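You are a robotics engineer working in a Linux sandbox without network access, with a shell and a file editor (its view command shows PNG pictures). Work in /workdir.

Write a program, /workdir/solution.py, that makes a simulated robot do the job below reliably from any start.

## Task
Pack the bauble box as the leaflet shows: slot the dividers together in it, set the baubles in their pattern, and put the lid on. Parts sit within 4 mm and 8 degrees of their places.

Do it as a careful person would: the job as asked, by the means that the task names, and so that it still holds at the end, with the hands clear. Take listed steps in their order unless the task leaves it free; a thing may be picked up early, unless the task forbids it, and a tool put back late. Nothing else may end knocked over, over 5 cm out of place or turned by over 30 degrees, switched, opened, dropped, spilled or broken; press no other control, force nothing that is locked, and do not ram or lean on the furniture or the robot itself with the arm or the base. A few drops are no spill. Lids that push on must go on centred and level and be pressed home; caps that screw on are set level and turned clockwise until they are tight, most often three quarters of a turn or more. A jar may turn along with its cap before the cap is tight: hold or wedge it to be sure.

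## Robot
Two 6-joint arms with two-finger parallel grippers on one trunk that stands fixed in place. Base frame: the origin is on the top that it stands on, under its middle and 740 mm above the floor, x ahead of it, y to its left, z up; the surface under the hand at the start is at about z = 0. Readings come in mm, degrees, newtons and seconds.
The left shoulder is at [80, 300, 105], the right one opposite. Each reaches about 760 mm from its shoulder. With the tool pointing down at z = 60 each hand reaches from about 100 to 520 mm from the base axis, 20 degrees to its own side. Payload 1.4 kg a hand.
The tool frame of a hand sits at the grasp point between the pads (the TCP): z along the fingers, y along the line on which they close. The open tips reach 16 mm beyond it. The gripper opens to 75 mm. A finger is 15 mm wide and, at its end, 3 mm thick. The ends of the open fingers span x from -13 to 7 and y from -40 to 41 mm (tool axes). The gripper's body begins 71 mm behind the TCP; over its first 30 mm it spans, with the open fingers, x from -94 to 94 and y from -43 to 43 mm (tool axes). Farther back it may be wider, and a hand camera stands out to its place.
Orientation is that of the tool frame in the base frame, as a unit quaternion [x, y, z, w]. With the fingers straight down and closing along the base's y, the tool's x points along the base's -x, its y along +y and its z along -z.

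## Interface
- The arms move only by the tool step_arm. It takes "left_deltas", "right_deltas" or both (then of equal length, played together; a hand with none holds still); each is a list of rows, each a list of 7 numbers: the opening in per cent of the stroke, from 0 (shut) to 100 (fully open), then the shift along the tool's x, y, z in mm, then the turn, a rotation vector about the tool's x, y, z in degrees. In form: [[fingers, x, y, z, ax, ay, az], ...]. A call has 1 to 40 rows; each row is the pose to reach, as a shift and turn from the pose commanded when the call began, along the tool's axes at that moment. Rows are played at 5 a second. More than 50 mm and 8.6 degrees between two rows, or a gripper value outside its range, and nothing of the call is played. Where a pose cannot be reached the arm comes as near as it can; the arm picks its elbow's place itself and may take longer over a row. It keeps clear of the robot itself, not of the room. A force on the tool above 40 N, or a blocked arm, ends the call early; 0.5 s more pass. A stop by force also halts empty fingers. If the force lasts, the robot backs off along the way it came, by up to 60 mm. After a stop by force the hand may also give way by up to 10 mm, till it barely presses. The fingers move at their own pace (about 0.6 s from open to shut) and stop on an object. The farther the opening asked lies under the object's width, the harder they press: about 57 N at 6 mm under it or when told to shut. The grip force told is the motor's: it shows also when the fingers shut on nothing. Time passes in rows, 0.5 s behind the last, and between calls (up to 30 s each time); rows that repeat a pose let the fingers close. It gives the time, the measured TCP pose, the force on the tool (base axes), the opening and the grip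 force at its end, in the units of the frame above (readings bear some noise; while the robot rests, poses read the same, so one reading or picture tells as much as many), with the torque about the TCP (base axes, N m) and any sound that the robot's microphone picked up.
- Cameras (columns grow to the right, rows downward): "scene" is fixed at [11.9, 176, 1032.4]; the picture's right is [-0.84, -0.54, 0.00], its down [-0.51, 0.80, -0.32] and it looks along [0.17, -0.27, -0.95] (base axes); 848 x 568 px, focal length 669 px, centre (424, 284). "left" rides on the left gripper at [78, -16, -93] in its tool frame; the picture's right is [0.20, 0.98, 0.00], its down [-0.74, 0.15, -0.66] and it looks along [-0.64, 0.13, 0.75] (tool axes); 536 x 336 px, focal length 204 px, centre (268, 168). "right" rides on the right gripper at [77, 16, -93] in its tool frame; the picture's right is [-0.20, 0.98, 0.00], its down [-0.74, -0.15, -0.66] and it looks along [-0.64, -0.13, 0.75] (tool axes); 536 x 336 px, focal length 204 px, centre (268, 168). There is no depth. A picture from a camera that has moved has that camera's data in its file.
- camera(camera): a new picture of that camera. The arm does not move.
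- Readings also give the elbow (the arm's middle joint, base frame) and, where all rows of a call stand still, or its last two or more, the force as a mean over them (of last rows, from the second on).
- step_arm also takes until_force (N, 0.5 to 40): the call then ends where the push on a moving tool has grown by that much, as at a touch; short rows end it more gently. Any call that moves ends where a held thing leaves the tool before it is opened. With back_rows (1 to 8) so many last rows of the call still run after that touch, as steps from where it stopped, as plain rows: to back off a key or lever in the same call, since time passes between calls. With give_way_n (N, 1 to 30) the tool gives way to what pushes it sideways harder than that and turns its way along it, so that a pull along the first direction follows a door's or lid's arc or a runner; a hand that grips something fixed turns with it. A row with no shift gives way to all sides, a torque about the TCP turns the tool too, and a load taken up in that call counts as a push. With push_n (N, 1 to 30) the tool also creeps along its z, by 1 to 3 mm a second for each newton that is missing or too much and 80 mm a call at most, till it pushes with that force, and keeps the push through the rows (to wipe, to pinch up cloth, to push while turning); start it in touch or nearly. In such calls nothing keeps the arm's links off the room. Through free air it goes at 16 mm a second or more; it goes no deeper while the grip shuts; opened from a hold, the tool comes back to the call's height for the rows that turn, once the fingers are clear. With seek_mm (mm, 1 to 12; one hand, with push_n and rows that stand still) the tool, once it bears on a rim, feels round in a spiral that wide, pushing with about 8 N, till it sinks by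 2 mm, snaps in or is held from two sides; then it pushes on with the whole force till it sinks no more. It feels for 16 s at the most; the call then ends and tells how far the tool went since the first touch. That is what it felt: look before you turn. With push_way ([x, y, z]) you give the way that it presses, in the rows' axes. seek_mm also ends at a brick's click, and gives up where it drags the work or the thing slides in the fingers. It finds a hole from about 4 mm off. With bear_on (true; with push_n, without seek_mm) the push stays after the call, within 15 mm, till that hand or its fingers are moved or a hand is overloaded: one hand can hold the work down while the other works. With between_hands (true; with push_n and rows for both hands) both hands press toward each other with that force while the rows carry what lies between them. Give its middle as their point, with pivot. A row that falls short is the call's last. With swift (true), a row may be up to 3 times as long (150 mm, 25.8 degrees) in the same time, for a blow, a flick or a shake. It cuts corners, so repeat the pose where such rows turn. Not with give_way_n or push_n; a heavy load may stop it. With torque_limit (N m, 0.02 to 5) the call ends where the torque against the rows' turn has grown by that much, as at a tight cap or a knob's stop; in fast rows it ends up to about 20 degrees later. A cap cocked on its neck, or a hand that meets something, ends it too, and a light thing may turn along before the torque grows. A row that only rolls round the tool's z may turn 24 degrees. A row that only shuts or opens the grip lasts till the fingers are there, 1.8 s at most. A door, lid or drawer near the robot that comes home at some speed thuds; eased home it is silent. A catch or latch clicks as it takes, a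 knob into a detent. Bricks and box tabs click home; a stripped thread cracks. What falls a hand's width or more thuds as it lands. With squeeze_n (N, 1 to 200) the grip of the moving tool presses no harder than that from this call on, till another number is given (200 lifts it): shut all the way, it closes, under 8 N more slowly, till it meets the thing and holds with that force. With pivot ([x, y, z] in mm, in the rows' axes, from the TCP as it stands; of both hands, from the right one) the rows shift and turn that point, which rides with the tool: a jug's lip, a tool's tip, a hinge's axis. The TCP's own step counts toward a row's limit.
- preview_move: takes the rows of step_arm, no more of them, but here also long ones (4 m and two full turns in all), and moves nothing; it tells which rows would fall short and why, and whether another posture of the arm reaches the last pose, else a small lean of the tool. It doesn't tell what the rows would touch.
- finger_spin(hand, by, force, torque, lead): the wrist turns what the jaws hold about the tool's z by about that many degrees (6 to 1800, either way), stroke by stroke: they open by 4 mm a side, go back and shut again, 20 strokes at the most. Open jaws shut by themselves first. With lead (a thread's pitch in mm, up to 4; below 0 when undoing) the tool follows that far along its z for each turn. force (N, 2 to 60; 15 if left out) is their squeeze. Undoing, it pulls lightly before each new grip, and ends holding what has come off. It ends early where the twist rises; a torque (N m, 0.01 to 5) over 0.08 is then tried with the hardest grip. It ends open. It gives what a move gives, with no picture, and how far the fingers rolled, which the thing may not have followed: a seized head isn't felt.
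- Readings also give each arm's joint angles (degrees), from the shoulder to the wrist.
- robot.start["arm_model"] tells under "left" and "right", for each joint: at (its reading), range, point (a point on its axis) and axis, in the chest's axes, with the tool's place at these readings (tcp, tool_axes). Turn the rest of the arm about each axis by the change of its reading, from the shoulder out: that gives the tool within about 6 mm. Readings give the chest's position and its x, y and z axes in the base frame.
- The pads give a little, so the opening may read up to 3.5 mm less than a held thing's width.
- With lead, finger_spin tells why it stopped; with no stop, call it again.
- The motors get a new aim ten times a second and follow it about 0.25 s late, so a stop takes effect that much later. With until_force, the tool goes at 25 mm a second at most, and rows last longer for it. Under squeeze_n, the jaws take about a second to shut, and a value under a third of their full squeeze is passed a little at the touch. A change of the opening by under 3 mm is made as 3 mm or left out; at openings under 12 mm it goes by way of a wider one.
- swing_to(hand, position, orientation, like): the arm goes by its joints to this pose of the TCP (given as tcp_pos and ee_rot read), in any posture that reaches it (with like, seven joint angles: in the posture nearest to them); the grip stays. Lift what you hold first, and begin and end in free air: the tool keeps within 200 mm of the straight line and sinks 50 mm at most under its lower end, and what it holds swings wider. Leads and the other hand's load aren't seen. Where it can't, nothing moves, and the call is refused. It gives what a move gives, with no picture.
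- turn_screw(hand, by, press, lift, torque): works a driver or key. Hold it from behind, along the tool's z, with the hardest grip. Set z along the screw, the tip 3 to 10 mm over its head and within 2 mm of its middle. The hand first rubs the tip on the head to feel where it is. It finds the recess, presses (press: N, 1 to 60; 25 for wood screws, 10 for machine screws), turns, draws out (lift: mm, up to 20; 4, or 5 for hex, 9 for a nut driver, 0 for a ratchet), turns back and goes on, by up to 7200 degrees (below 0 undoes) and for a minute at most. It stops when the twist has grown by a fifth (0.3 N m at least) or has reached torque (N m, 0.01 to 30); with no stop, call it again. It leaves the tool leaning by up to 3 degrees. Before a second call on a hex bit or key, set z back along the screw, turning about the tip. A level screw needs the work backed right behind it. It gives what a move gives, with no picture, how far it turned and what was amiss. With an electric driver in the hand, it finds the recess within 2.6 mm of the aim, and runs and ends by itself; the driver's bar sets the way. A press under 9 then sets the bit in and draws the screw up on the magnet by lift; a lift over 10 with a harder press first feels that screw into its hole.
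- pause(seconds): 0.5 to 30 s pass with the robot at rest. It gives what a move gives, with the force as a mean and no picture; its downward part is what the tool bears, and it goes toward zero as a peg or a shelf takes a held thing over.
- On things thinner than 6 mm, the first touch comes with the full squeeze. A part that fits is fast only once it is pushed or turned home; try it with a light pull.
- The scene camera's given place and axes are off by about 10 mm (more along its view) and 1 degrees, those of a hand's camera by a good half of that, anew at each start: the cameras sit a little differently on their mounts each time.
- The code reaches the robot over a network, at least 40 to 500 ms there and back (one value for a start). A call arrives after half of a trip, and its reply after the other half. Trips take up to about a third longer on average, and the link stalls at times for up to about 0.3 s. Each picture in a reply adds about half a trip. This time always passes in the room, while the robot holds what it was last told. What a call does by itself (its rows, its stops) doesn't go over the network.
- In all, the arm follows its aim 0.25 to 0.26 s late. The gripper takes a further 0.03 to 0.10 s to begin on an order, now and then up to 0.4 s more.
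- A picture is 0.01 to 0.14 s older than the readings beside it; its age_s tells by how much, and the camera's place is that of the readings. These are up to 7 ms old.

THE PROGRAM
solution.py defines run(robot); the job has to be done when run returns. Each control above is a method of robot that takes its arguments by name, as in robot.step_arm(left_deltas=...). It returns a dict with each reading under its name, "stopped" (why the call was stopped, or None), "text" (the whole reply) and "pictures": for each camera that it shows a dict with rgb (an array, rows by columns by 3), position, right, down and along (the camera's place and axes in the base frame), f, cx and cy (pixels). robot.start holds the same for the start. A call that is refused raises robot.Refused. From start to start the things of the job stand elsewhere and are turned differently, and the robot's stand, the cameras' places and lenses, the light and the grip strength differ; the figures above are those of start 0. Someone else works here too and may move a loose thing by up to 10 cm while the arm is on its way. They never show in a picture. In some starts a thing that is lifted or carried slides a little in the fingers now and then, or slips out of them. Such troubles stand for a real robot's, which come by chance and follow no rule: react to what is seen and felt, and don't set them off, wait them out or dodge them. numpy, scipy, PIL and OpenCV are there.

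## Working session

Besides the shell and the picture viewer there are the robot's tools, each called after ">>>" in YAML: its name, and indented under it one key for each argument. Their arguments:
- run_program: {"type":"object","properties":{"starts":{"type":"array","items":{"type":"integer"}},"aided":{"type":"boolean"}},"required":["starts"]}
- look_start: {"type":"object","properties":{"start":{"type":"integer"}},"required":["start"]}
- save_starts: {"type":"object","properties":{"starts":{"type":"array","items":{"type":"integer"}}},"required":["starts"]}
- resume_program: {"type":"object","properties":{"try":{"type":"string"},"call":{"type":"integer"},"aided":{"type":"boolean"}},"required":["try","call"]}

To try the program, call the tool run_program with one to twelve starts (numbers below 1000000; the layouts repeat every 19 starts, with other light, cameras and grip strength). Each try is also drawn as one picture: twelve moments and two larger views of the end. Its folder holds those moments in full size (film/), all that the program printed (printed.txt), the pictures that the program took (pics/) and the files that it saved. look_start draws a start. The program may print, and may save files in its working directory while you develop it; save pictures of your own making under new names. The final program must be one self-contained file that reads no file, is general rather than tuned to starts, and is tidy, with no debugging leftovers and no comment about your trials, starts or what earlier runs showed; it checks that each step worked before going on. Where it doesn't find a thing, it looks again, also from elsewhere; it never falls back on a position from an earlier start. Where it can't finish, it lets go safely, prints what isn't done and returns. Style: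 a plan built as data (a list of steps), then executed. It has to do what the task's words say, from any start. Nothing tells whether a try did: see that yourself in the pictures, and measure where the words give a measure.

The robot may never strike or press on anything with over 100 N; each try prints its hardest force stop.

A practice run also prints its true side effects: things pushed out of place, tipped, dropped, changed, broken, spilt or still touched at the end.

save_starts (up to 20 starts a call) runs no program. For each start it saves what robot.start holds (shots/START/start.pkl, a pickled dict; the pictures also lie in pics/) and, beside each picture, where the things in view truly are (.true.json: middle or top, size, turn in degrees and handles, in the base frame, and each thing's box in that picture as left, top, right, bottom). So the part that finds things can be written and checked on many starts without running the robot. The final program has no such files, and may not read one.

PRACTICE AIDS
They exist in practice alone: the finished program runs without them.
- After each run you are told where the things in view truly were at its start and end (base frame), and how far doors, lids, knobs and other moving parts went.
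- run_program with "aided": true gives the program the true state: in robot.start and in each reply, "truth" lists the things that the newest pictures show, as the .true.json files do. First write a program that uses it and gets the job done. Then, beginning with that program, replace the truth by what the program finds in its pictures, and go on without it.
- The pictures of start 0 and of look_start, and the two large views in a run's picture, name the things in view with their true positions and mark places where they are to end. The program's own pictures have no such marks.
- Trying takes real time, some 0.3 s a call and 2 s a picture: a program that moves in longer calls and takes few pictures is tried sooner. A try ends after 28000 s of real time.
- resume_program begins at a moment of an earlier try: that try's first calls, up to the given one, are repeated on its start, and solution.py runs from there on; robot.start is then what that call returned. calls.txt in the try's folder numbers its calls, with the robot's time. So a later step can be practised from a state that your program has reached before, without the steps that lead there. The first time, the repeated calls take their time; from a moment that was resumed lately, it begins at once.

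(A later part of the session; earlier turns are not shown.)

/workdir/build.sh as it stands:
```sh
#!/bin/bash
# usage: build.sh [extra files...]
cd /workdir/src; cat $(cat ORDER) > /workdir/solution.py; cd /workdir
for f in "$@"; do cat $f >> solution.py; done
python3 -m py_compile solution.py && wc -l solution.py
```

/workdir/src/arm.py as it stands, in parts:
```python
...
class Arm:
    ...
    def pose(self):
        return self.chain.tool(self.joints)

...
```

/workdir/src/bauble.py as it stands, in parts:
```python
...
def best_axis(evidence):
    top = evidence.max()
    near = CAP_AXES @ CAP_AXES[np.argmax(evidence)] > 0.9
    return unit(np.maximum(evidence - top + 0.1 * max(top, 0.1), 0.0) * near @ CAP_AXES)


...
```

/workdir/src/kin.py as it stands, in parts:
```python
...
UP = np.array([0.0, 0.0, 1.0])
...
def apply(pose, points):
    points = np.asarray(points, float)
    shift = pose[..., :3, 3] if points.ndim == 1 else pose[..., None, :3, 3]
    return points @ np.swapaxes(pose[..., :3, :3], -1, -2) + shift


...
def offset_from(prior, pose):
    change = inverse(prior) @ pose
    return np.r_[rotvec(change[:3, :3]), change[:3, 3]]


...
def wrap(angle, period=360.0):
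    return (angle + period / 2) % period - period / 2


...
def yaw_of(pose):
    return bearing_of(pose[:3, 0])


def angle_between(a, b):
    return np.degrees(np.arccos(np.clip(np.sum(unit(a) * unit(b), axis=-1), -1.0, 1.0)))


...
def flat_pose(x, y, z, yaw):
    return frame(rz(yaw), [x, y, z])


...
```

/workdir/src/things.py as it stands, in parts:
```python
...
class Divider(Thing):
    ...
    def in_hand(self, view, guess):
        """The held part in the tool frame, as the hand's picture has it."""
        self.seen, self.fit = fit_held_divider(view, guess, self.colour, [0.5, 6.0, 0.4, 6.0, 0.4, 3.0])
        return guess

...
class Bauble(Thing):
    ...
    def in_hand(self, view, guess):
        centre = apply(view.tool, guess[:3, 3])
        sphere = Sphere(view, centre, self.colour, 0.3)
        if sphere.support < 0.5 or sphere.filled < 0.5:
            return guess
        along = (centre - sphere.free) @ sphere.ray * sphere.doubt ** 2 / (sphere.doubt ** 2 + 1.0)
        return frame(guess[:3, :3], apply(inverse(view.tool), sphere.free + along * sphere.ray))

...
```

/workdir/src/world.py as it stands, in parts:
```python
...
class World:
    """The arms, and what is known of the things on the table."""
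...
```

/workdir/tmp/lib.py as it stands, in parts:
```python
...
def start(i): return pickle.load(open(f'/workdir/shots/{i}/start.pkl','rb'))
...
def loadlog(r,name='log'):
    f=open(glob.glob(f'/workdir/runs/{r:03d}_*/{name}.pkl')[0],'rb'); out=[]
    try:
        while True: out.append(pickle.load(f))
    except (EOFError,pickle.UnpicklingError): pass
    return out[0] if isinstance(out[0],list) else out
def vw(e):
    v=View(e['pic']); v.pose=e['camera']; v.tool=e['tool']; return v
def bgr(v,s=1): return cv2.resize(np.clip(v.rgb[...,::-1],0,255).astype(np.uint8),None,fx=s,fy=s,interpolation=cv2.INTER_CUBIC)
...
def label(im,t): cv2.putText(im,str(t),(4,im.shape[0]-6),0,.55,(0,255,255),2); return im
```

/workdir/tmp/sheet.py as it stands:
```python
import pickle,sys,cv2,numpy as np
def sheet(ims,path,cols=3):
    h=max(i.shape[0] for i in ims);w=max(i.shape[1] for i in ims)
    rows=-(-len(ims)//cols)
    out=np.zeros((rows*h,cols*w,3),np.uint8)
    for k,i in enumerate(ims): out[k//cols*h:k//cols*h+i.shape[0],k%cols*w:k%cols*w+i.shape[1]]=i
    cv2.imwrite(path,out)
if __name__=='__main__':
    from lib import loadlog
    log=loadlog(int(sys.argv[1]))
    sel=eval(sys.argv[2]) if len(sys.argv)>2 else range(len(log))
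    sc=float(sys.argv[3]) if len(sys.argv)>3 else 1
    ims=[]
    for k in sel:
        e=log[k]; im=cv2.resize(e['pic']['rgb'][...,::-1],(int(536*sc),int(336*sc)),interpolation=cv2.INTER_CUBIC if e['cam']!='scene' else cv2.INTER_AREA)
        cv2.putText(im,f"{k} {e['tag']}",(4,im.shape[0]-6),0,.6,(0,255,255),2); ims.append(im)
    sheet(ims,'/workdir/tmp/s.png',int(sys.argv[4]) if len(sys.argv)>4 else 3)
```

```bash
cd /workdir && cat > src/dev.py <<'E'


import pickle, time, builtins, traceback
np.set_printoptions(precision=1, suppress=True, linewidth=200)
_log = None
def log(*a):
    builtins.print(f'{SPY.t:6.1f} #{SPY.n} p{SPY.pics}', *a, file=_log); _log.flush()
def print(*a):
    builtins.print(*a); log('PRINT', *a)
class Spy:
    """development only: logs every call"""
    def __init__(s, robot):
        s._r, s.start, s.Refused = robot, robot.start, robot.Refused
        s.truth, s.t, s.last = robot.start.get('truth'), robot.start['t'], robot.start
        s.f = open('log.pkl', 'wb'); s.calls = open('moves.pkl', 'wb'); s.n = 0; s.tags = []; s.W = None; s.pics = 0
    def __getattr__(s, name):
        def call(**kw):
            r = getattr(s._r, name)(**kw); s.n += 1; tag = '/'.join(s.tags[-2:])
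            s.t = r.get('t', s.t)
            if name == 'camera':
                s.truth = r.get('truth'); c = kw['camera']; a = s.W.arms.get(c)
                pickle.dump(dict(tag=tag, cam=c, call=s.n, pic=r['pictures'][c], truth=s.truth, read=a and a.read, slack=a and a.slack, tool=a and a.pose,
                    camera=a and a.pose @ a.mount, given=a and a.given_mount, opening=a and a.opening, box=s.W.box,
                    held=a and a.held and (a.held.thing.name, a.held.in_hand)), s.f); s.f.flush(); s.pics += 1
            elif name != 'preview_move':
                s.last = r
                pickle.dump((s.n, name, tag, kw, {k: v for k, v in r.items() if k not in ('pictures', 'truth')}), s.calls); s.calls.flush()
                extra = [l for l in r['text'].split('\n') if l and not l.startswith(('left_', 'right_', 'chest', 't:')) and 'joints allow' not in l]
                if extra or r.get('stopped'): log('   !', r.get('stopped'), *extra)
            return r
        return call
def true_of(thing, pose):
    T = [t for t in SPY.truth or [] if thing.NAME in t['name'] and 'box' not in t['name'] and (thing.NAME == 'lid' or thing.colour in t['name'])]
    if not T: return ''
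    c = apply(pose, [0, 0, {'divider': 20, 'bauble': 3, 'lid': 21}[thing.NAME]])
    t = min(T, key=lambda t: np.linalg.norm(t['centre'] - c))
    yaw = '' if thing.NAME == 'bauble' else f" dyaw {wrap(yaw_of(pose) - t['yaw'], 90):.1f}"
    return f"| est-true {c - t['centre']} tilt {angle_between(pose[:3, 2], UP):.0f}/{t['tilt']}{yaw}"
def in_box(thing, place):
    B = [t for t in SPY.truth or [] if t['name'] == 'bauble box']
    if not B: return ''
    yaw = yaw_of(SPY.W.box); box = flat_pose(*B[0]['centre'][:2], 0, yaw + wrap(B[0]['yaw'] - yaw, 90))
    return 'SLOT' + true_of(thing, box @ place)
def spy_on(owner, name, after=None, tag=True):
    f = owner[name] if isinstance(owner, dict) else getattr(owner, name)
    def g(*a, **k):
        if tag: SPY.tags.append(name)
        r = 'EXC'
        try:
            r = f(*a, **k); return r
        finally:
            if tag: SPY.tags.pop()
            if after:
                try: after(r, *a, **k)
                except Exception as e: log('devlog', name, repr(e))
    if isinstance(owner, dict): owner[name] = g
    else: setattr(owner, name, g)
def _box(r, W, view, **k):
    B = [t for t in SPY.truth or [] if t['name'] == 'bauble box']
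    if r is None: log('    box not seen')
    else: log('    box', r[:3, 3], f'yaw {yaw_of(r):.1f} tilt {angle_between(r[:3, 2], UP):.1f} lanes {W.lanes:.1f}', *[(t['centre'], t['yaw']) for t in B])
def _held(r, g):
    p = g.arm.pose @ g.in_hand; t = g.thing; x = ''
    if t.NAME == 'divider': x = f"fit {None if t.seen is None else offset_from(g.in_hand, t.seen)} sup {t.fit.support:.2f} {t.fit.hits}"
    log('    held', f'open {g.arm.opening}', g.in_hand[:3, 3], true_of(t, p), x)
def _line(r, arm, *poses, **k):
    if SPY.tags[-1:] and SPY.tags[-1] in ('slide_home', 'wiggle', 'come_down'): log('      line', SPY.tags[-1], f'z {poses[-1][2, 3]:.0f} miss', arm.pose[:3, 3] - poses[-1][:3, 3], offset_from(poses[-1], arm.pose)[:3], 'F', arm.force)
_run = run
def run(robot):
    global SPY, _log
    _log = open('dev.txt', 'w'); SPY = Spy(robot); G = globals()
    init = World.__init__
    def init2(W, *a): SPY.W = W; init(W, *a)
    World.__init__ = init2
    spy_on(World, 'calibrate'); spy_on(World, 'search')
    spy_on(World, 'survey', lambda r, W: [log('known', t.name, t.place, true_of(t, t.pose)) for t in W.loose] + [log('leaflet', W.leaflet_foot)])
    spy_on(World, 'see_box', _box, False)
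    spy_on(World, 'inspect', lambda r, W, t: log('  inspect', t.name, r, t.place, true_of(t, t.pose)))
    spy_on(G, 'pick', lambda r, W, g: log('  pick', r, g.arm.side, g.thing.name, f'cost {g.cost:.0f} rel {angle_between(g.in_hand[:3, 2], -UP):.0f} open {g.arm.opening}', g.arm.joints))
    spy_on(Grasp, 'look', _held, False)
    spy_on(G, 'bring_over', lambda r, W, g, p: log('  over', r is not None, g.arm.joints)); spy_on(G, 'put_down', lambda r, *a: log('  put_down', r))
    spy_on(G, 'relay', lambda r, *a: log('  relay', r)); spy_on(G, 'come_down', lambda r, arm, pose, *a: log('     down', arm.pose[:3, 3] - pose[:3, 3]))
    spy_on(G, 'empty_dimple', lambda r, v, d: log('    dimple', d, r))
    spy_on(G, 'slide_home', lambda r, *a: log('  slide_home', r)); spy_on(G, 'wiggle'); spy_on(Arm, 'line', _line, False)
    spy_on(Arm, 'press', lambda r, arm, *a: log('      press', r[:3, 3], 'after', arm.pose[:3, 3]))
    for K in (Divider, Bauble, Lid):
        spy_on(K, 'refit', lambda r, t, W, v: log('    refit', r, t.place, true_of(t, t.pose), f'raw {angle_between(best_axis(t.evidence), UP):.0f} ev {t.evidence.max():.2f}' if t.NAME == 'bauble' and r else ''), False)
        spy_on(K, 'sits', lambda r, t, W, p: log('  sits', r, getattr(t, 'report', ''), in_box(t, p)))
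    spy_on(G, 'do', lambda r, W, s: log('STEP', s.name, r))
    try: _run(SPY)
    except Exception: print(traceback.format_exc())
    builtins.print('end t', SPY.t, 'pics', SPY.pics)
E
./build.sh src/dev.py
```

```text
2098 solution.py
```

>>> run_program:
  starts: [8,0]
  aided: true

```text
start 8: the program ran to its end; ended at 1916 s after 706 calls; force stops 0; side effects: none; picture: runs/011_start8/film.png
truly, at the start (base frame, mm): bauble box middle [350.0, 145.0, 27.0], turned -93.0 degrees; red divider middle [407.0, 364.0, 26.0], turned -93.0 degrees; red divider middle [455.0, 361.0, 26.0], turned -93.0 degrees; green divider middle [412.0, -120.0, 26.0], turned -90.0 degrees; green divider middle [460.0, -120.0, 26.0], turned -90.0 degrees; silver bauble middle [164.0, -152.0, 21.0], turned -4.0 degrees; gold bauble middle [135.0, -7.0, 21.0], turned -165.0 degrees; gold bauble middle [166.0, -81.0, 21.0], turned -167.0 degrees; gold bauble middle [354.0, -184.0, 33.0], turned -90.0 degrees; gold bauble middle [292.0, -56.0, 33.0], turned -90.0 degrees; red bauble middle [292.0, -120.0, 33.0], turned -90.0 degrees; red bauble middle [354.0, -56.0, 33.0], turned -90.0 degrees; red bauble middle [292.0, -184.0, 33.0], turned -90.0 degrees; red bauble middle [354.0, -120.0, 33.0], turned -90.0 degrees; window lid middle [267.0, 396.0, 37.0], turned -150.0 degrees; parts board middle [335.0, 368.0, 8.0], turned -93.0 degrees
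truly, at the end (base frame, mm): bauble box middle [349.0, 145.0, 27.0], turned -93.0 degrees; red divider middle [372.0, 144.0, 24.0], turned 87.0 degrees; red divider middle [326.0, 146.0, 24.0], turned 87.0 degrees; green divider middle [348.0, 122.0, 24.0], turned -3.0 degrees; green divider middle [350.0, 168.0, 24.0], turned -3.0 degrees; silver bauble middle [349.0, 146.0, 25.0], turned 54.0 degrees; gold bauble middle [135.0, -7.0, 21.0], turned -165.0 degrees; gold bauble middle [354.0, -184.0, 33.0], turned -90.0 degrees; gold bauble middle [292.0, -56.0, 33.0], turned -90.0 degrees; red bauble middle [292.0, -120.0, 33.0], turned -90.0 degrees; red bauble middle [354.0, -56.0, 33.0], turned -90.0 degrees; red bauble middle [292.0, -184.0, 33.0], turned -90.0 degrees; red bauble middle [354.0, -120.0, 33.0], turned -90.0 degrees; window lid middle [267.0, 396.0, 37.0], turned -150.0 degrees; parts board middle [335.0, 368.0, 8.0], turned -93.0 degrees; parts board middle [340.0, -120.0, 8.0], turned -90.0 degrees
red divider in the second guides: no red divider is to be found
red divider in the second guides: no red divider is to be found
red divider in the second guides: no red divider is to be found
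red divider in the second guides: no red divider is to be found
silver bauble in the middle: the silver bauble in the middle doesn't sit right
silver bauble in the middle: no silver bauble is to be found
silver bauble in the middle: no silver bauble is to be found
silver bauble in the middle: no silver bauble is to be found
silver bauble in the middle: no silver bauble is to be found
silver bauble in the middle: no silver bauble is to be found
silver bauble in the middle: no silver bauble is to be found
silver bauble in the middle: no silver bauble is to be found
not done: ['silver bauble in the middle', 'gold bauble at the first side', 'gold bauble at the second side', 'gold bauble at the third side', 'gold bauble at the fourth side', 'red bauble in the first corner', 'red bauble in the second corner', 'red bauble in the third corner', 'red bauble in the fourth corner', 'pink lid on the box']
end t 1915.3 pics 253

start 0: the program ran to its end; ended at 442 s after 187 calls; force stops 0; side effects: none; picture: runs/011_start0/film.png
truly, at the start (base frame, mm): bauble box middle [242.0, -104.0, 27.0], turned 54.0 degrees; red divider middle [421.0, 176.0, 26.0], turned -87.0 degrees; red divider middle [469.0, 178.0, 26.0], turned -87.0 degrees; green divider middle [419.0, -330.0, 26.0], turned -91.0 degrees; green divider middle [467.0, -331.0, 26.0], turned -91.0 degrees; silver bauble middle [171.0, -332.0, 21.0], turned 88.0 degrees; gold bauble middle [131.0, -252.0, 21.0], turned -92.0 degrees; gold bauble middle [182.0, -399.0, 21.0], turned -113.0 degrees; gold bauble middle [360.0, -393.0, 33.0], turned -91.0 degrees; gold bauble middle [301.0, -264.0, 33.0], turned -91.0 degrees; red bauble middle [299.0, -328.0, 33.0], turned -91.0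 degrees; red bauble middle [363.0, -265.0, 33.0], turned -91.0 degrees; red bauble middle [298.0, -392.0, 33.0], turned -91.0 degrees; red bauble middle [361.0, -329.0, 33.0], turned -91.0 degrees; window lid middle [267.0, 188.0, 37.0], turned -67.0 degrees; parts board middle [347.0, -329.0, 8.0], turned -91.0 degrees
truly, at the end (base frame, mm): bauble box middle [239.0, -104.0, 27.0], turned 54.0 degrees; red divider middle [258.0, -118.0, 24.0], turned -126.0 degrees; red divider middle [220.0, -90.0, 24.0], turned -126.0 degrees; green divider middle [419.0, -330.0, 26.0], turned -91.0 degrees; green divider middle [467.0, -331.0, 26.0], turned -91.0 degrees; silver bauble middle [171.0, -332.0, 21.0], turned 88.0 degrees; gold bauble middle [131.0, -252.0, 21.0], turned -92.0 degrees; gold bauble middle [182.0, -399.0, 21.0], turned -113.0 degrees; gold bauble middle [360.0, -393.0, 33.0], turned -91.0 degrees; gold bauble middle [301.0, -264.0, 33.0], turned -91.0 degrees; red bauble middle [299.0, -328.0, 33.0], turned -91.0 degrees; red bauble middle [363.0, -265.0, 33.0], turned -91.0 degrees; red bauble middle [298.0, -392.0, 33.0], turned -91.0 degrees; red bauble middle [361.0, -329.0, 33.0], turned -91.0 degrees; window lid middle [268.0, 188.0, 37.0], turned -67.0 degrees; parts board middle [347.0, -329.0, 8.0], turned -91.0 degrees
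green divider in the first notches: the green divider is gone
green divider in the first notches: the green divider is gone
green divider in the first notches: the green divider is gone
green divider in the first notches: the green divider is gone
green divider in the first notches: the green divider is gone
green divider in the first notches: the green divider is gone
green divider in the first notches: the green divider is gone
green divider in the first notches: the green divider is gone
not done: ['green divider in the first notches', 'green divider in the second notches', 'silver bauble in the middle', 'gold bauble at the first side', 'gold bauble at the second side', 'gold bauble at the third side', 'gold bauble at the fourth side', 'red bauble in the first corner', 'red bauble in the second corner', 'red bauble in the third corner', 'red bauble in the fourth corner', 'pink lid on the box']
end t 441.7 pics 63
```

```bash
cd /workdir && mv runs/011_start0 runs/911_start0; grep -v "box \[" runs/011_start8/dev.txt | cut -c1-220 | head -130
```

```text
  72.9 #26 p9     box not seen
  82.0 #29 p10     box not seen
  86.3 #31 p11     box not seen
  91.1 #33 p12     box not seen
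 100.7 #36 p13     box not seen
 121.6 #42 p15     box not seen
 127.5 #44 p16     box not seen
 154.1 #52 p19     box not seen
 164.2 #55 p20     box not seen
 174.8 #58 p21     box not seen
 183.4 #60 p22     box not seen
 193.7 #63 p23     box not seen
 203.1 #66 p24     box not seen
 203.1 #66 p24 known the pink lid [269.  397.3  16.4] | est-true [2.1 1.4 0.4] tilt 1/0 dyaw 0.3
 203.1 #66 p24 known the gold bauble [296.3 -66.3  18.5] | est-true [  4.3 -10.3 -11.5] tilt 0/0
 203.1 #66 p24 known the gold bauble [165.4 -81.4  17.9] | est-true [-0.6 -0.4 -0.1] tilt 0/0
 203.1 #66 p24 known the red bauble [350.4 -63.2  18.2] | est-true [ -3.6  -7.2 -11.8] tilt 0/0
 203.1 #66 p24 known the red bauble [ 289.8 -121.3   18.5] | est-true [ -2.2  -1.3 -11.5] tilt 0/0
 203.1 #66 p24 known the gold bauble [133.8  -7.5  17.7] | est-true [-1.2 -0.5 -0.3] tilt 0/0
 203.1 #66 p24 known the gold bauble [ 366.4 -191.6   18.5] | est-true [  74.4 -135.6  -11.5] tilt 0/0
 203.1 #66 p24 known the red bauble [ 362.8 -121.9   18.4] | est-true [  8.8  -1.9 -11.6] tilt 0/0
 203.1 #66 p24 known the red bauble [ 301.3 -192.1   18.6] | est-true [  9.3  -8.1 -11.4] tilt 0/0
 203.1 #66 p24 known the silver bauble [ 163.5 -152.6   18.1] | est-true [-0.5 -0.6  0.1] tilt 0/0
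 203.1 #66 p24 known the silver bauble [520.4 270.8  18. ] | est-true [356.4 422.8  -0. ] tilt 0/0
 203.1 #66 p24 leaflet 450.0
 212.0 #70 p26     refit True [407.5 362.7   6. ] | est-true [ 0.5 -1.3  0. ] tilt 0/0 dyaw 0.1 
 212.0 #70 p26   inspect the red divider True [407.5 362.7   6. ] | est-true [ 0.5 -1.3  0. ] tilt 0/0 dyaw 0.1
 218.9 #72 p27     refit False [407.5 362.7   6. ] | est-true [ 0.5 -1.3  0. ] tilt 0/0 dyaw 0.1 
 222.1 #73 p27       line come_down z 59 miss [-0.2  0.4  1.4] [ 0.1 -0.1 -0. ] F [0.7 0.6 2.4]
 224.1 #74 p27       line come_down z 45 miss [-0.3  0.2  0.8] [ 0.1 -0.1  0.1] F [-0.7  1.   1.5]
 224.1 #74 p27      down [-0.3  0.2  0.8]
 225.8 #76 p28     held open 1.6 [-10.8  -0.   40.1] | est-true [ 0.3 -1.3 -0. ] tilt 0/0 dyaw -0.0 fit [ 1.  -0.8 -0.2  0.8  0.8  2.4] sup 0.92 [ 8  0 25  0  0 26]
 229.3 #77 p28   pick None left the red divider cost 3 rel 0 open 1.6 [-15.6  20.4  86.2  75.   90.5  71.4]
 236.4 #80 p29     held open 1.6 [-10.8  -0.   40.1] | est-true [-1.  -0.1 -0.2] tilt 0/0 dyaw 0.1 fit [ 0.4 -0.2 -0.1  0.4  0.4  1.8] sup 0.98 [10  0 25  0  0 26]
 236.4 #80 p29   over True [ 31.3  21.   84.3  75.8  89.  -61.5]
 238.6 #81 p29       line slide_home z 99 miss [-0.6 -0.8 -1.3] [0.2 0.1 0.2] F [ 4.2 -3.4  1.6]
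 242.9 #84 p29       line slide_home z 87 miss [-0.1  0.1 -0.3] [ 0.1  0.1 -0. ] F [ 0.9 -0.6  1.7]
 245.0 #85 p29       line slide_home z 73 miss [-0.4  0.  -0.2] [ 0.1  0.  -0. ] F [ 0.  -0.8  2.2]
 247.2 #86 p29       line slide_home z 56 miss [-0.4  0.3 -0.1] [ 0. -0. -0.] F [-0.4  0.6  1.2]
 249.0 #87 p29       line slide_home z 44 miss [-0.5  0.4  0.2] [ 0.  -0.  -0.1] F [ 0.1 -0.2  0.6]
 252.4 #89 p29       press [373.  154.8  42.7] after [373.2 154.6  44.1]
 252.4 #89 p29   slide_home True
 258.7 #93 p30   sits True (array([-1.4, -1.5]), np.float64(1.0)) SLOT| est-true [ 0.5 -0.2  0. ] tilt 0/0 dyaw 0.0
 258.7 #93 p30 STEP red divider in the first guides True
 275.6 #101 p33     box not seen
 280.2 #103 p34     box not seen
 288.8 #106 p35     box not seen
 303.8 #111 p37     box not seen
 339.9 #124 p42     box not seen
 346.3 #127 p43     box not seen
 366.2 #134 p45     box not seen
 372.5 #137 p46     box not seen
 372.5 #137 p46 PRINT red divider in the second guides: no red divider is to be found
 378.3 #139 p47     box not seen
 393.3 #145 p50     box not seen
 400.6 #147 p51     box not seen
 412.0 #151 p53     box not seen
 416.9 #153 p54     box not seen
 436.9 #160 p57     box not seen
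 447.5 #163 p58     box not seen
 456.2 #166 p59     box not seen
 465.0 #169 p60     box not seen
 475.9 #172 p61     box not seen
 485.8 #175 p62     box not seen
 485.8 #175 p62 PRINT red divider in the second guides: no red divider is to be found
 501.1 #180 p64     box not seen
 510.0 #184 p66     box not seen
 519.3 #187 p67     box not seen
 532.0 #191 p69     box not seen
 550.9 #197 p72     box not seen
 566.4 #202 p74     box not seen
 581.6 #207 p76     box not seen
 594.3 #211 p77     box not seen
 601.7 #214 p78     box not seen
 601.7 #214 p78 PRINT red divider in the second guides: no red divider is to be found
 607.5 #216 p79     box not seen
 617.2 #219 p80     box not seen
 621.6 #221 p81     box not seen
 626.4 #223 p82     box not seen
 657.6 #232 p85     box not seen
 663.6 #234 p86     box not seen
 682.8 #240 p88     box not seen
 690.7 #242 p89     box not seen
 701.0 #245 p90     box not seen
 711.5 #248 p91     box not seen
 720.2 #250 p92     box not seen
 731.1 #253 p93     box not seen
 740.6 #256 p94     box not seen
 740.6 #256 p94 PRINT red divider in the second guides: no red divider is to be found
 758.0 #263 p97     box not seen
 762.9 #265 p98     box not seen
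 770.8 #268 p99     box not seen
 781.5 #272 p101     refit True [455.8 360.5   6. ] | est-true [ 0.8 -0.5  0. ] tilt 0/0 dyaw -0.0 
 781.5 #272 p101   inspect the red divider True [455.8 360.5   6. ] | est-true [ 0.8 -0.5  0. ] tilt 0/0 dyaw -0.0
 787.0 #274 p102     refit False [455.8 360.5   6. ] | est-true [ 0.8 -0.5  0. ] tilt 0/0 dyaw -0.0 
 790.2 #275 p102       line come_down z 59 miss [-0.4  0.1  1.2] [0.2 0.1 0.1] F [-0.8  0.3  1.6]
 792.1 #276 p102       line come_down z 45 miss [-0.1  0.6  1.5] [ 0.1 -0.  -0. ] F [-0.9  0.3  1.8]
 794.6 #278 p102      down [-0.  -0.2  0.5]
 795.9 #280 p103     held open 1.6 [-11.9  -0.   38.7] | est-true [ 1.  -0.4  0. ] tilt 0/0 dyaw -0.2 fit [ 0.6 -0.5 -0.1 -0.   0.5  2. ] sup 0.92 [ 9  0 25  0  0 25]
 799.2 #281 p103   pick None left the red divider cost 3 rel 0 open 1.6 [-13.4  31.8  70.4  79.6  90.3  73.5]
 806.2 #284 p104     held open 1.6 [-11.9  -0.   38.7] | est-true [-0.4 -0.9  0.4] tilt 0/0 dyaw 0.2 fit [ 0.4 -0.4 -0.1 -0.1  0.4  1.9] sup 0.98 [10  0 25  0  0 24]
 806.2 #284 p104   over True [ 35.1  11.4  97.   73.   88.9 -57.7]
 808.5 #285 p104       line slide_home z 98 miss [ 0.7 -0.3  0.3] [-0.1 -0.   0.1] F [ 1.  -1.9  2.1]
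 811.7 #287 p104       line slide_home z 86 miss [0.1 0.  0.3] [-0.1 -0.  -0.2] F [0.5 0.1 0.4]
 813.7 #288 p104       line slide_home z 72 miss [0.2 0.  0.7] [-0.2 -0.1 -0.1] F [-1.   0.2  0.4]
 815.9 #289 p104       line slide_home z 55 miss [-0.4  0.1 -0.5] [-0.1 -0.   0. ] F [-1.2  0.8  1.3]
 817.8 #290 p104       line slide_home z 43 miss [-0.4  0.2  0.1] [-0.1 -0.  -0.1] F [-0.7 -0.6  0.6]
 821.2 #292 p104       press [325.4 158.1  41.7] after [326.  158.3  42.6]
 821.2 #292 p104   slide_home True
 827.2 #296 p105   sits True (array([0.3, 0.3]), np.float64(1.0)) SLOT| est-true [-0.5 -0.8  0. ] tilt 0/0 dyaw 0.0
 827.2 #296 p105 STEP red divider in the second guides True
 832.5 #299 p106     refit True [ 412.  -121.3    6. ] | est-true [ 0.  -1.3  0. ] tilt 0/0 dyaw 0.2 
 832.5 #299 p106   inspect the green divider True [ 412.  -121.3    6. ] | est-true [ 0.  -1.3  0. ] tilt 0/0 dyaw 0.2
 837.9 #301 p107     refit False [ 412.  -121.3    6. ] | est-true [ 0.  -1.3  0. ] tilt 0/0 dyaw 0.2 
 841.1 #302 p107       line come_down z 57 miss [ 0.5  0.1 -3.5] [ 0.   0.2 -0.3] F [ 5.  -3.8  0.9]
 845.3 #305 p107       line come_down z 43 miss [ 0.7  0.3 -0.9] [-0.   0.1  0.2] F [ 5.  -5.7  0.2]
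 845.3 #305 p107      down [ 0.7  0.3 -0.9]
 847.0 #307 p108     held open 1.6 [19.5 -0.  29.1] | est-true [-0.7 -1.3 -0. ] tilt 0/0 dyaw 0.2 fit None sup 0.38 [ 0 46  5  0  1  0]
 850.5 #308 p108   pick None left the green divider cost 10 rel 35 open 1.6 [ 45.8  50.7  40.6  62.6  65.6 -38. ]
 854.1 #310 p109     held open 1.6 [19.5 -0.  29.1] | est-true [ 0.5 -0.8 -0.2] tilt 0/0 dyaw 0.2 fit [-0.   0.1 -0.   0.9 -0.5  1. ] sup 0.78 [ 3 60  6  5  9  3]
 854.1 #310 p109   over True [ 37.4  -3.8 117.3  38.1 108.3  29.9]
 856.3 #311 p109       line slide_home z 94 miss [ 0.   0.6 -1.7] [-0.3  0.4 -0.1] F [ 0.4 -0.6  1.1]
 859.3 #313 p109       line slide_home z 82 miss [-0.2  0.4 -0.1] [ 0.1 -0.  -0.1] F [-0.4  0.6  1.6]
 861.3 #314 p109       line slide_home z 68 miss [-0.4  0.7 -0.2] [-0.2  0.  -0.1] F [-0.2  0.1  1.9]
 863.6 #315 p109       line slide_home z 51 miss [-0.8 -0.  -0. ] [0.2 0.3 0.1] F [ 0.7 -0.4  1.6]
 865.4 #316 p109       line slide_home z 39 miss [-0.1  0.3  0.5] [-0.3  0.2 -0.1] F [ 0.3 -0.1  3.1]
 868.8 #318 p109       press [346.7 121.6  38.5] after [347.5 121.3  39. ]
 868.8 #318 p109   slide_home True
 876.6 #322 p110   sits True (array([-2.8, -0.5]), np.float64(0.92)) SLOT| est-true [-0.2 -0.5  0. ] tilt 0/0 dyaw 0.0
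 876.6 #322 p110 STEP green divider in the first notches True
```

```bash
cd /workdir && grep -v "box \[\|box not\|line \|press" runs/011_start8/dev.txt | cut -c1-220 | sed -n '48,75p'; echo; grep -v "box \[\|box not" runs/911_start0/dev.txt | cut -c1-220 | head -70; cd tmp; python3 sheet.py 11 "range(0,24)" 0.7 4
```

```text
 876.6 #322 p110   sits True (array([-2.8, -0.5]), np.float64(0.92)) SLOT| est-true [-0.2 -0.5  0. ] tilt 0/0 dyaw 0.0
 876.6 #322 p110 STEP green divider in the first notches True
 887.5 #326 p111     refit True [ 460.7 -120.6    6. ] | est-true [ 0.7 -0.6  0. ] tilt 0/0 dyaw -0.2 
 887.5 #326 p111   inspect the green divider True [ 460.7 -120.6    6. ] | est-true [ 0.7 -0.6  0. ] tilt 0/0 dyaw -0.2
 898.1 #329 p112     refit False [ 460.7 -120.6    6. ] | est-true [ 0.7 -0.6  0. ] tilt 0/0 dyaw -0.2 
 905.8 #333 p112      down [-0.   0.2  0.9]
 907.1 #335 p113     held open 1.6 [26.7  0.  25.2] | est-true [-0.7 -0.6  0. ] tilt 0/0 dyaw -0.2 fit [ 0.   0.1  0.2  0.2 -0.5  9.2] sup 0.47 [ 2 26  0  4  8  1]
 910.5 #336 p113   pick None left the green divider cost 21 rel 45 open 1.6 [ 40.   54.3  37.6  56.1  56.3 -39.9]
 914.3 #338 p114     held open 1.6 [26.7  0.  25.2] | est-true [ 0.1 -0.4 -1. ] tilt 0/1 dyaw -0.2 fit [ 0.3 -1.   0.2  1.7 -0.3  2.1] sup 0.77 [ 9 60  0  4  8  1]
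 914.3 #338 p114   over True [ 31.6 -16.6 132.   25.  109.   21.6]
 930.6 #347 p114   slide_home True
 937.6 #351 p115   sits True (array([1.6, 1.7]), np.float64(0.9230769230769231)) SLOT| est-true [0.2 0.5 0. ] tilt 0/0 dyaw -0.0
 937.6 #351 p115 STEP green divider in the second notches True
 942.3 #354 p116     refit False [520.4 270.8  18. ] | est-true [356.4 422.8  -0. ] tilt 0/0 
 946.7 #356 p117     refit False [520.4 270.8  18. ] | est-true [356.4 422.8  -0. ] tilt 0/0 
 952.0 #358 p118     refit False [520.4 270.8  18. ] | est-true [356.4 422.8  -0. ] tilt 0/0 
 952.0 #358 p118   inspect the silver bauble False [520.4 270.8  18. ] | est-true [356.4 422.8  -0. ] tilt 0/0
 958.5 #360 p119     refit True [ 162.8 -152.5   18.3] | est-true [-1.2 -0.5  0.3] tilt 0/0 raw 2 ev 0.75
 958.5 #360 p119   inspect the silver bauble True [ 162.8 -152.5   18.3] | est-true [-1.2 -0.5  0.3] tilt 0/0
 964.8 #362 p120     refit True [ 162.6 -150.9   17.5] | est-true [-1.4  1.1 -0.5] tilt 0/0 raw 1 ev 1.63
 970.1 #364 p120      down [0.  0.4 0.7]
 971.8 #366 p121     held open 7.8 [ 7.8  0.1 34.2] | est-true [-1.1  0.7  1.3] tilt 0/1 
 975.2 #367 p121   pick None left the silver bauble cost 0 rel 20 open 7.8 [77.1 33.9 61.  65.3 87.7 -2.2]
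 978.5 #369 p122     held open 7.8 [ 7.9  0.  34. ] | est-true [-1.7  0.3  1.2] tilt 0/1 
 978.5 #369 p122   over True [ 28.7   2.7 103.5  55.4  91.6   5.6]
 986.0 #373 p122      down [0.3 0.8 0.7]
 992.3 #377 p123     refit False [347.1 144.1  22. ] | est-true [-1.9 -1.9  0. ] tilt 0/0 
 996.4 #379 p124     refit False [348.2 144.4  22. ] | est-true [-0.8 -1.6  0. ] tilt 0/0 

  94.3 #36 p13    ! stopped in row 11 (left hand): the arm was blocked; the commanded pose is now the measured one the left forearm leant on something, up to 11 N stops so far: 1 stopped in row 11 (left hand): the arm wa
  97.7 #37 p13    ! None stops so far: 1
 103.2 #39 p14    ! None stops so far: 1
 107.6 #40 p14    ! None stops so far: 1
 113.6 #42 p15    ! None stops so far: 1
 120.3 #44 p16    ! None stops so far: 1
 123.1 #45 p16    ! None stops so far: 1
 126.3 #46 p16    ! None stops so far: 1
 131.2 #48 p17    ! None stops so far: 1
 137.4 #50 p18    ! None stops so far: 1
 143.8 #52 p19    ! None stops so far: 1
 147.6 #53 p19    ! None stops so far: 1
 152.9 #55 p20    ! None stops so far: 1
 157.3 #56 p20    ! None stops so far: 1
 165.3 #58 p21    ! None stops so far: 1
 171.6 #60 p22    ! None stops so far: 1
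 175.8 #61 p22    ! None stops so far: 1
 181.4 #63 p23    ! None stops so far: 1
 185.0 #64 p23    ! None stops so far: 1
 186.0 #65 p23    ! None stops so far: 1
 186.0 #66 p24 known the pink lid [266.6 187.2  17.5] | est-true [-0.3 -0.7  1.5] tilt 0/0 dyaw -0.3
 186.0 #66 p24 known the green divider [ 418.7 -326.7    6. ] | est-true [-0.3  3.3  0. ] tilt 0/0 dyaw -0.2
 186.0 #66 p24 known the red bauble [ 361.2 -263.6   18.7] | est-true [ -1.8   1.4 -11.3] tilt 0/0
 186.0 #66 p24 known the gold bauble [ 302.4 -261.9   30. ] | est-true [ 1.4  2.1 -0. ] tilt 0/0
 186.0 #66 p24 known the gold bauble [ 361.7 -392.2   30. ] | est-true [ 1.7  0.8 -0. ] tilt 0/0
 186.0 #66 p24 known the red bauble [ 298.2 -325.4   30. ] | est-true [-0.8  2.6  0. ] tilt 0/0
 186.0 #66 p24 known the red bauble [ 359.8 -330.7   18.5] | est-true [ -1.2  -1.7 -11.5] tilt 0/0
 186.0 #66 p24 known the red bauble [ 297.  -390.1   30. ] | est-true [-1.   1.9 -0. ] tilt 0/0
 186.0 #66 p24 known the silver bauble [ 171.5 -330.1   18.2] | est-true [0.5 1.9 0.2] tilt 0/0
 186.0 #66 p24 known the gold bauble [ 181.3 -398.6   17.9] | est-true [-0.7  0.4 -0.1] tilt 0/0
 186.0 #66 p24 known the gold bauble [ 131.4 -250.2   17.9] | est-true [ 0.4  1.8 -0.1] tilt 0/0
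 186.0 #66 p24 known the green divider [ 464.4 -330.7    6. ] | est-true [-2.6  0.3  0. ] tilt 0/0 dyaw -2.0
 186.0 #66 p24 leaflet 503.49958971332603
 189.9 #67 p24    ! None stops so far: 1
 195.3 #69 p25    ! None stops so far: 1
 195.3 #70 p26     refit True [421.1 176.2   6. ] | est-true [0.1 0.2 0. ] tilt 0/0 dyaw -0.1 
 195.3 #70 p26   inspect the red divider True [421.1 176.2   6. ] | est-true [0.1 0.2 0. ] tilt 0/0 dyaw -0.1
 200.6 #71 p26    ! None stops so far: 1
 200.6 #72 p27     refit False [421.1 176.2   6. ] | est-true [0.1 0.2 0. ] tilt 0/0 dyaw -0.1 
 203.3 #73 p27    ! None stops so far: 1
 203.3 #73 p27       line come_down z 58 miss [-0.  -0.2 -0.1] [ 0.   0.2 -0.2] F [-0.2  0.8  2.8]
 204.9 #74 p27    ! None stops so far: 1
 204.9 #74 p27       line come_down z 44 miss [ 0.1 -0.2 -0.3] [0.1 0.1 0.1] F [-0.3 -0.3  1.8]
 204.9 #74 p27      down [ 0.1 -0.2 -0.3]
 206.4 #75 p27    ! None stops so far: 1
 206.4 #76 p28     held open 1.5 [-2.4  0.  41.4] | est-true [-0.   0.2  0. ] tilt 0/0 dyaw -0.3 fit [-1.   4.  -0.4 -3.8 -0.8  2.3] sup 0.73 [ 0 23  0  0 15 24]
 209.3 #77 p28    ! None stops so far: 1
 209.3 #77 p28   pick None left the red divider cost 7 rel 20 open 1.5 [ 14.6  23.6  81.5  70.4  70.8 -71.7]
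 212.1 #78 p28    ! None stops so far: 1
 212.1 #79 p29     held open 1.5 [-2.4  0.  41.4] | est-true [-0.6  1.7  0.8] tilt 0/1 dyaw -0.1 fit [-0.3  1.9 -0.1 -1.2 -0.3  1.2] sup 0.85 [ 0 28  0  0 14 22]
 212.1 #79 p29   over True [ 59.9  41.7  52.1  78.4  71.3 -64.7]
 213.8 #80 p29    ! None stops so far: 1
 213.8 #80 p29       line slide_home z 97 miss [-0.1  0.6 -1.5] [0.1 0.1 0.1] F [-1.4  2.2 -0.4]
 214.8 #81 p29    ! None stops so far: 1
 215.8 #82 p29    ! None stops so far: 1
 216.8 #83 p29    ! None stops so far: 1
 217.8 #84 p29    ! None stops so far: 1
 219.3 #85 p29    ! None stops so far: 1
 219.3 #85 p29       line slide_home z 85 miss [-0.   0.9 -3. ] [ 0.2  0.2 -0.1] F [ 3.1 -4.4  2.1]
 221.0 #86 p29    ! None stops so far: 1
 221.0 #86 p29       line slide_home z 71 miss [-0.8  0.7 -3.2] [ 0.4  0.2 -0.2] F [ 3.8 -3.8  0.5]
 222.8 #87 p29    ! None stops so far: 1
 222.8 #87 p29       line slide_home z 54 miss [-0.7  0.1  1.2] [ 0.3  0.1 -0.1] F [ 2.  -3.2  2.2]
 224.5 #88 p29    ! None stops so far: 1
 224.5 #88 p29       line slide_home z 42 miss [-0.2 -0.1  0.9] [ 0.  0. -0.] F [ 2.8 -3.2  2.7]
 226.3 #89 p29    ! None stops so far: 1
 227.6 #90 p29    ! None stops so far: 1
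 227.6 #90 p29       press [ 268.8 -102.3   42.2] after [ 268.8 -102.    42.8]
 227.6 #90 p29   slide_home True
 229.1 #91 p29    ! None stops so far: 1
```

View /workdir/tmp/s.png

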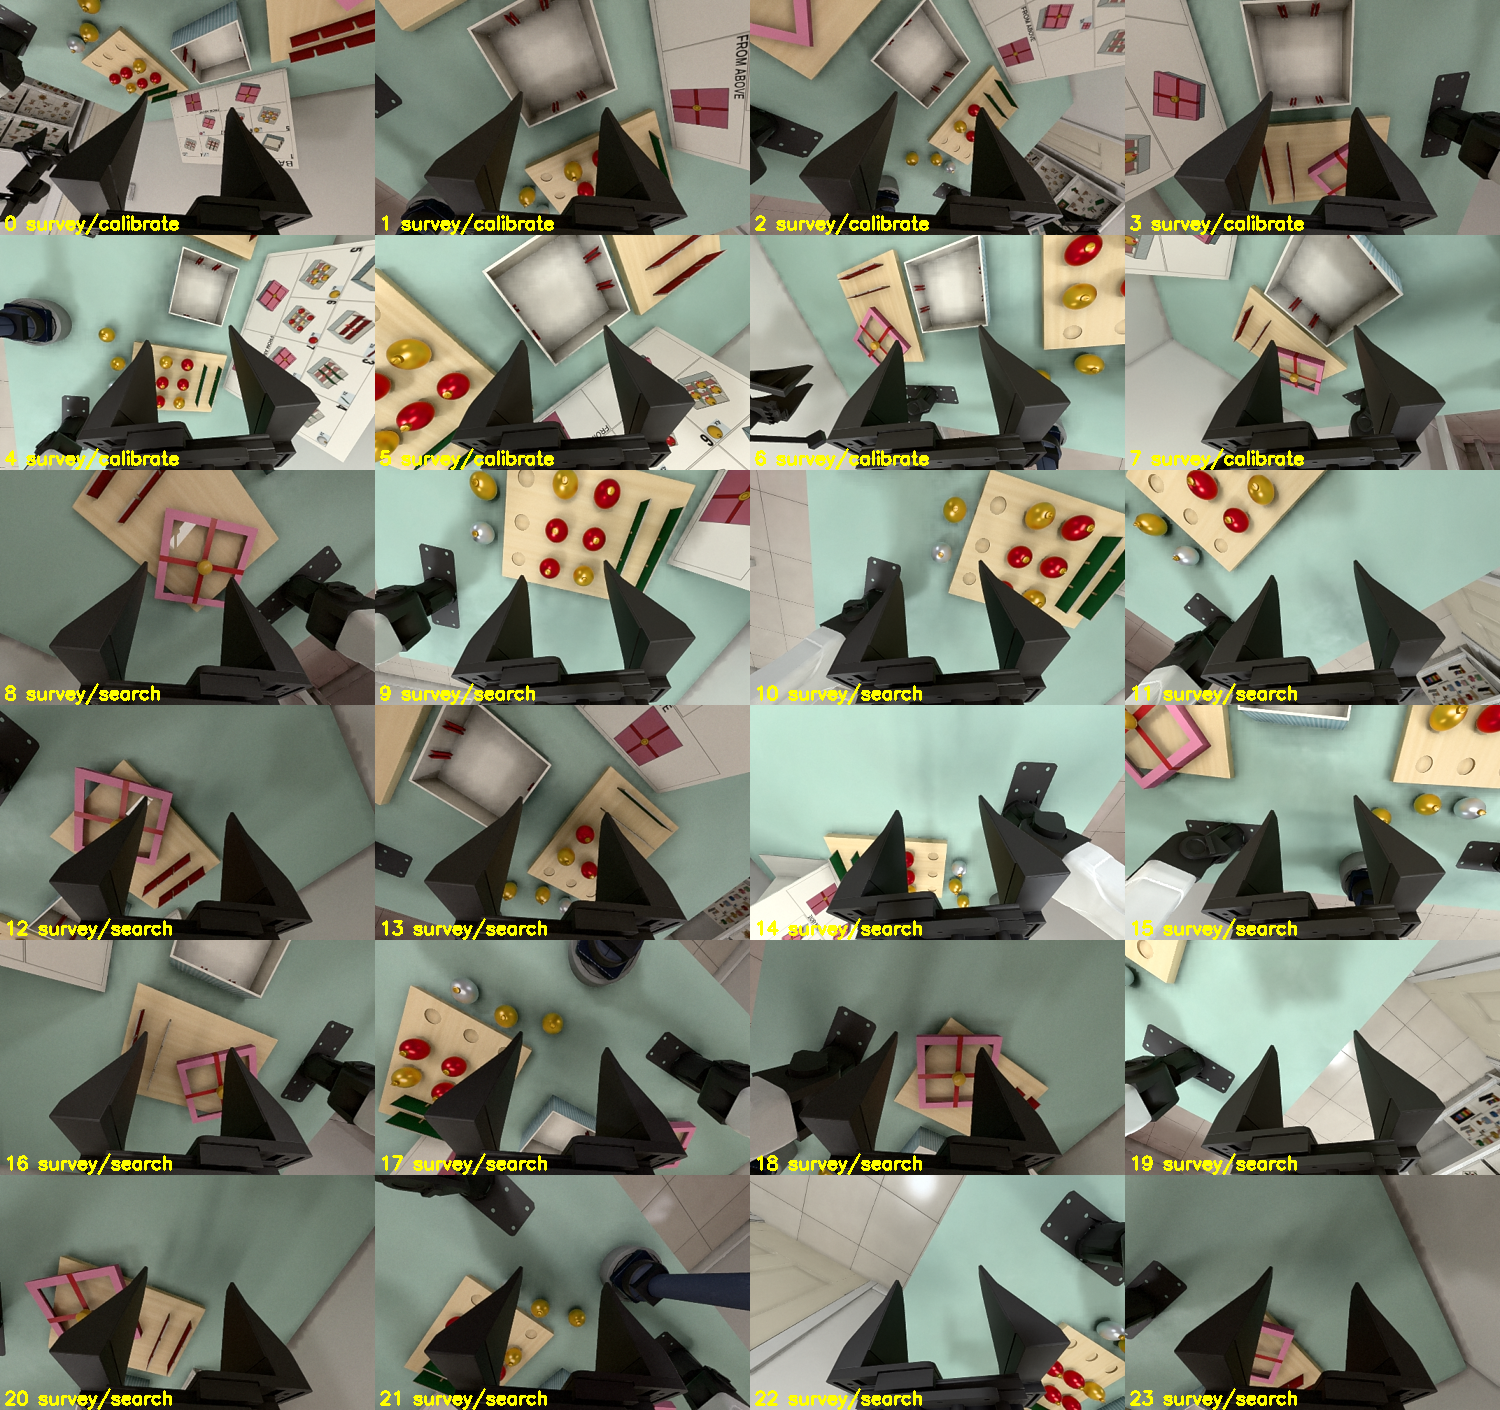

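```bash
cd /workdir && cat > tmp/t32.py <<'E'
from lib import *
M=loadlog(911,'moves')
for m in M:
    if m[0] in (33,34,35,36,37): 
        r=m[4]; print(m[0],m[1],m[2],r['left_joint angles'],r['left_tcp_pos'],r['left_elbow'],r['right_joint angles'],r['stopped'], len(m[3].get('left_deltas',[])))
        if m[0]==36: print(r['text'])
L=loadlog(11); 
ims=[label(bgr(vw(L[k]),1.4),k) for k in (29,104,109,114,122,123,120,121)]
sheet(ims,'tmp/s.png',2)
E
python3 tmp/t32.py
```

```text
33 step_arm survey/search [-39.1, -15.9, 0.0, 100.2, 71.6, 91.9, -1.8] [244.4, 458.9, 205.7] [19.1, 267.0, 358.8] [-19.7, -0.3, 0.0, 101.4, 76.9, 72.5, 100.9] None 0
35 step_arm survey/search [-39.1, -15.9, 0.0, 100.3, 71.6, 91.9, -1.8] [244.4, 458.9, 205.7] [19.1, 267.0, 358.8] [-39.7, -15.7, 0.0, 99.9, 70.9, 91.8, 0.2] None 0
36 step_arm survey/search [-53.6, -3.4, 0.0, 97.5, 78.3, 81.1, 43.7] [254.4, 470.1, 175.3] [62.9, 303.2, 369.1] [-39.7, -15.7, 0.0, 99.9, 70.9, 91.7, 0.3] stopped in row 11 (left hand): the arm was blocked; the commanded pose is now the measured one 17
t: 94.3
left_tcp_pos: [254.4, 470.1, 175.3]
left_ee_rot: [0.744, -0.661, 0.071, -0.073]
left_force: [-0.5, -1.2, -0.4]
left_torque: [0.0, -0.01, 0.01]
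left_opening: 75.0
left_grasp_force: 0.0
left_joint angles: [-53.6, -3.4, 0.0, 97.5, 78.3, 81.1, 43.7]
left_elbow: [62.9, 303.2, 369.1]
right_tcp_pos: [247.6, -461.7, 207.4]
right_ee_rot: [0.337, 0.916, -0.087, 0.199]
right_force: [0.2, 0.5, 0.6]
right_torque: [0.03, -0.01, -0.01]
right_opening: 75.0
right_grasp_force: 0.1
right_joint angles: [-39.7, -15.7, 0.0, 99.9, 70.9, 91.7, 0.3]
right_elbow: [20.1, -266.9, 359.0]
left joints allow a turn about the tool's z of: [170.0, -70.0]
the left forearm leant on something, up to 11 N
chest position: [0.0, 0.2, 104.9]
chest axes: [[1.0, 0.0, 0.0], [0.0, 1.0, 0.0], [0.0, 0.0, 1.0]]
stops so far: 1
stopped in row 11 (left hand): the arm was blocked; the commanded pose is now the measured one
37 step_arm survey/search [20.5, 18.7, 0.0, 80.1, 76.8, 71.9, 103.6] [386.5, 79.2, 159.6] [157.9, 263.0, 355.0] [-39.7, -15.7, 0.0, 99.9, 70.9, 91.7, 0.3] None 13
```

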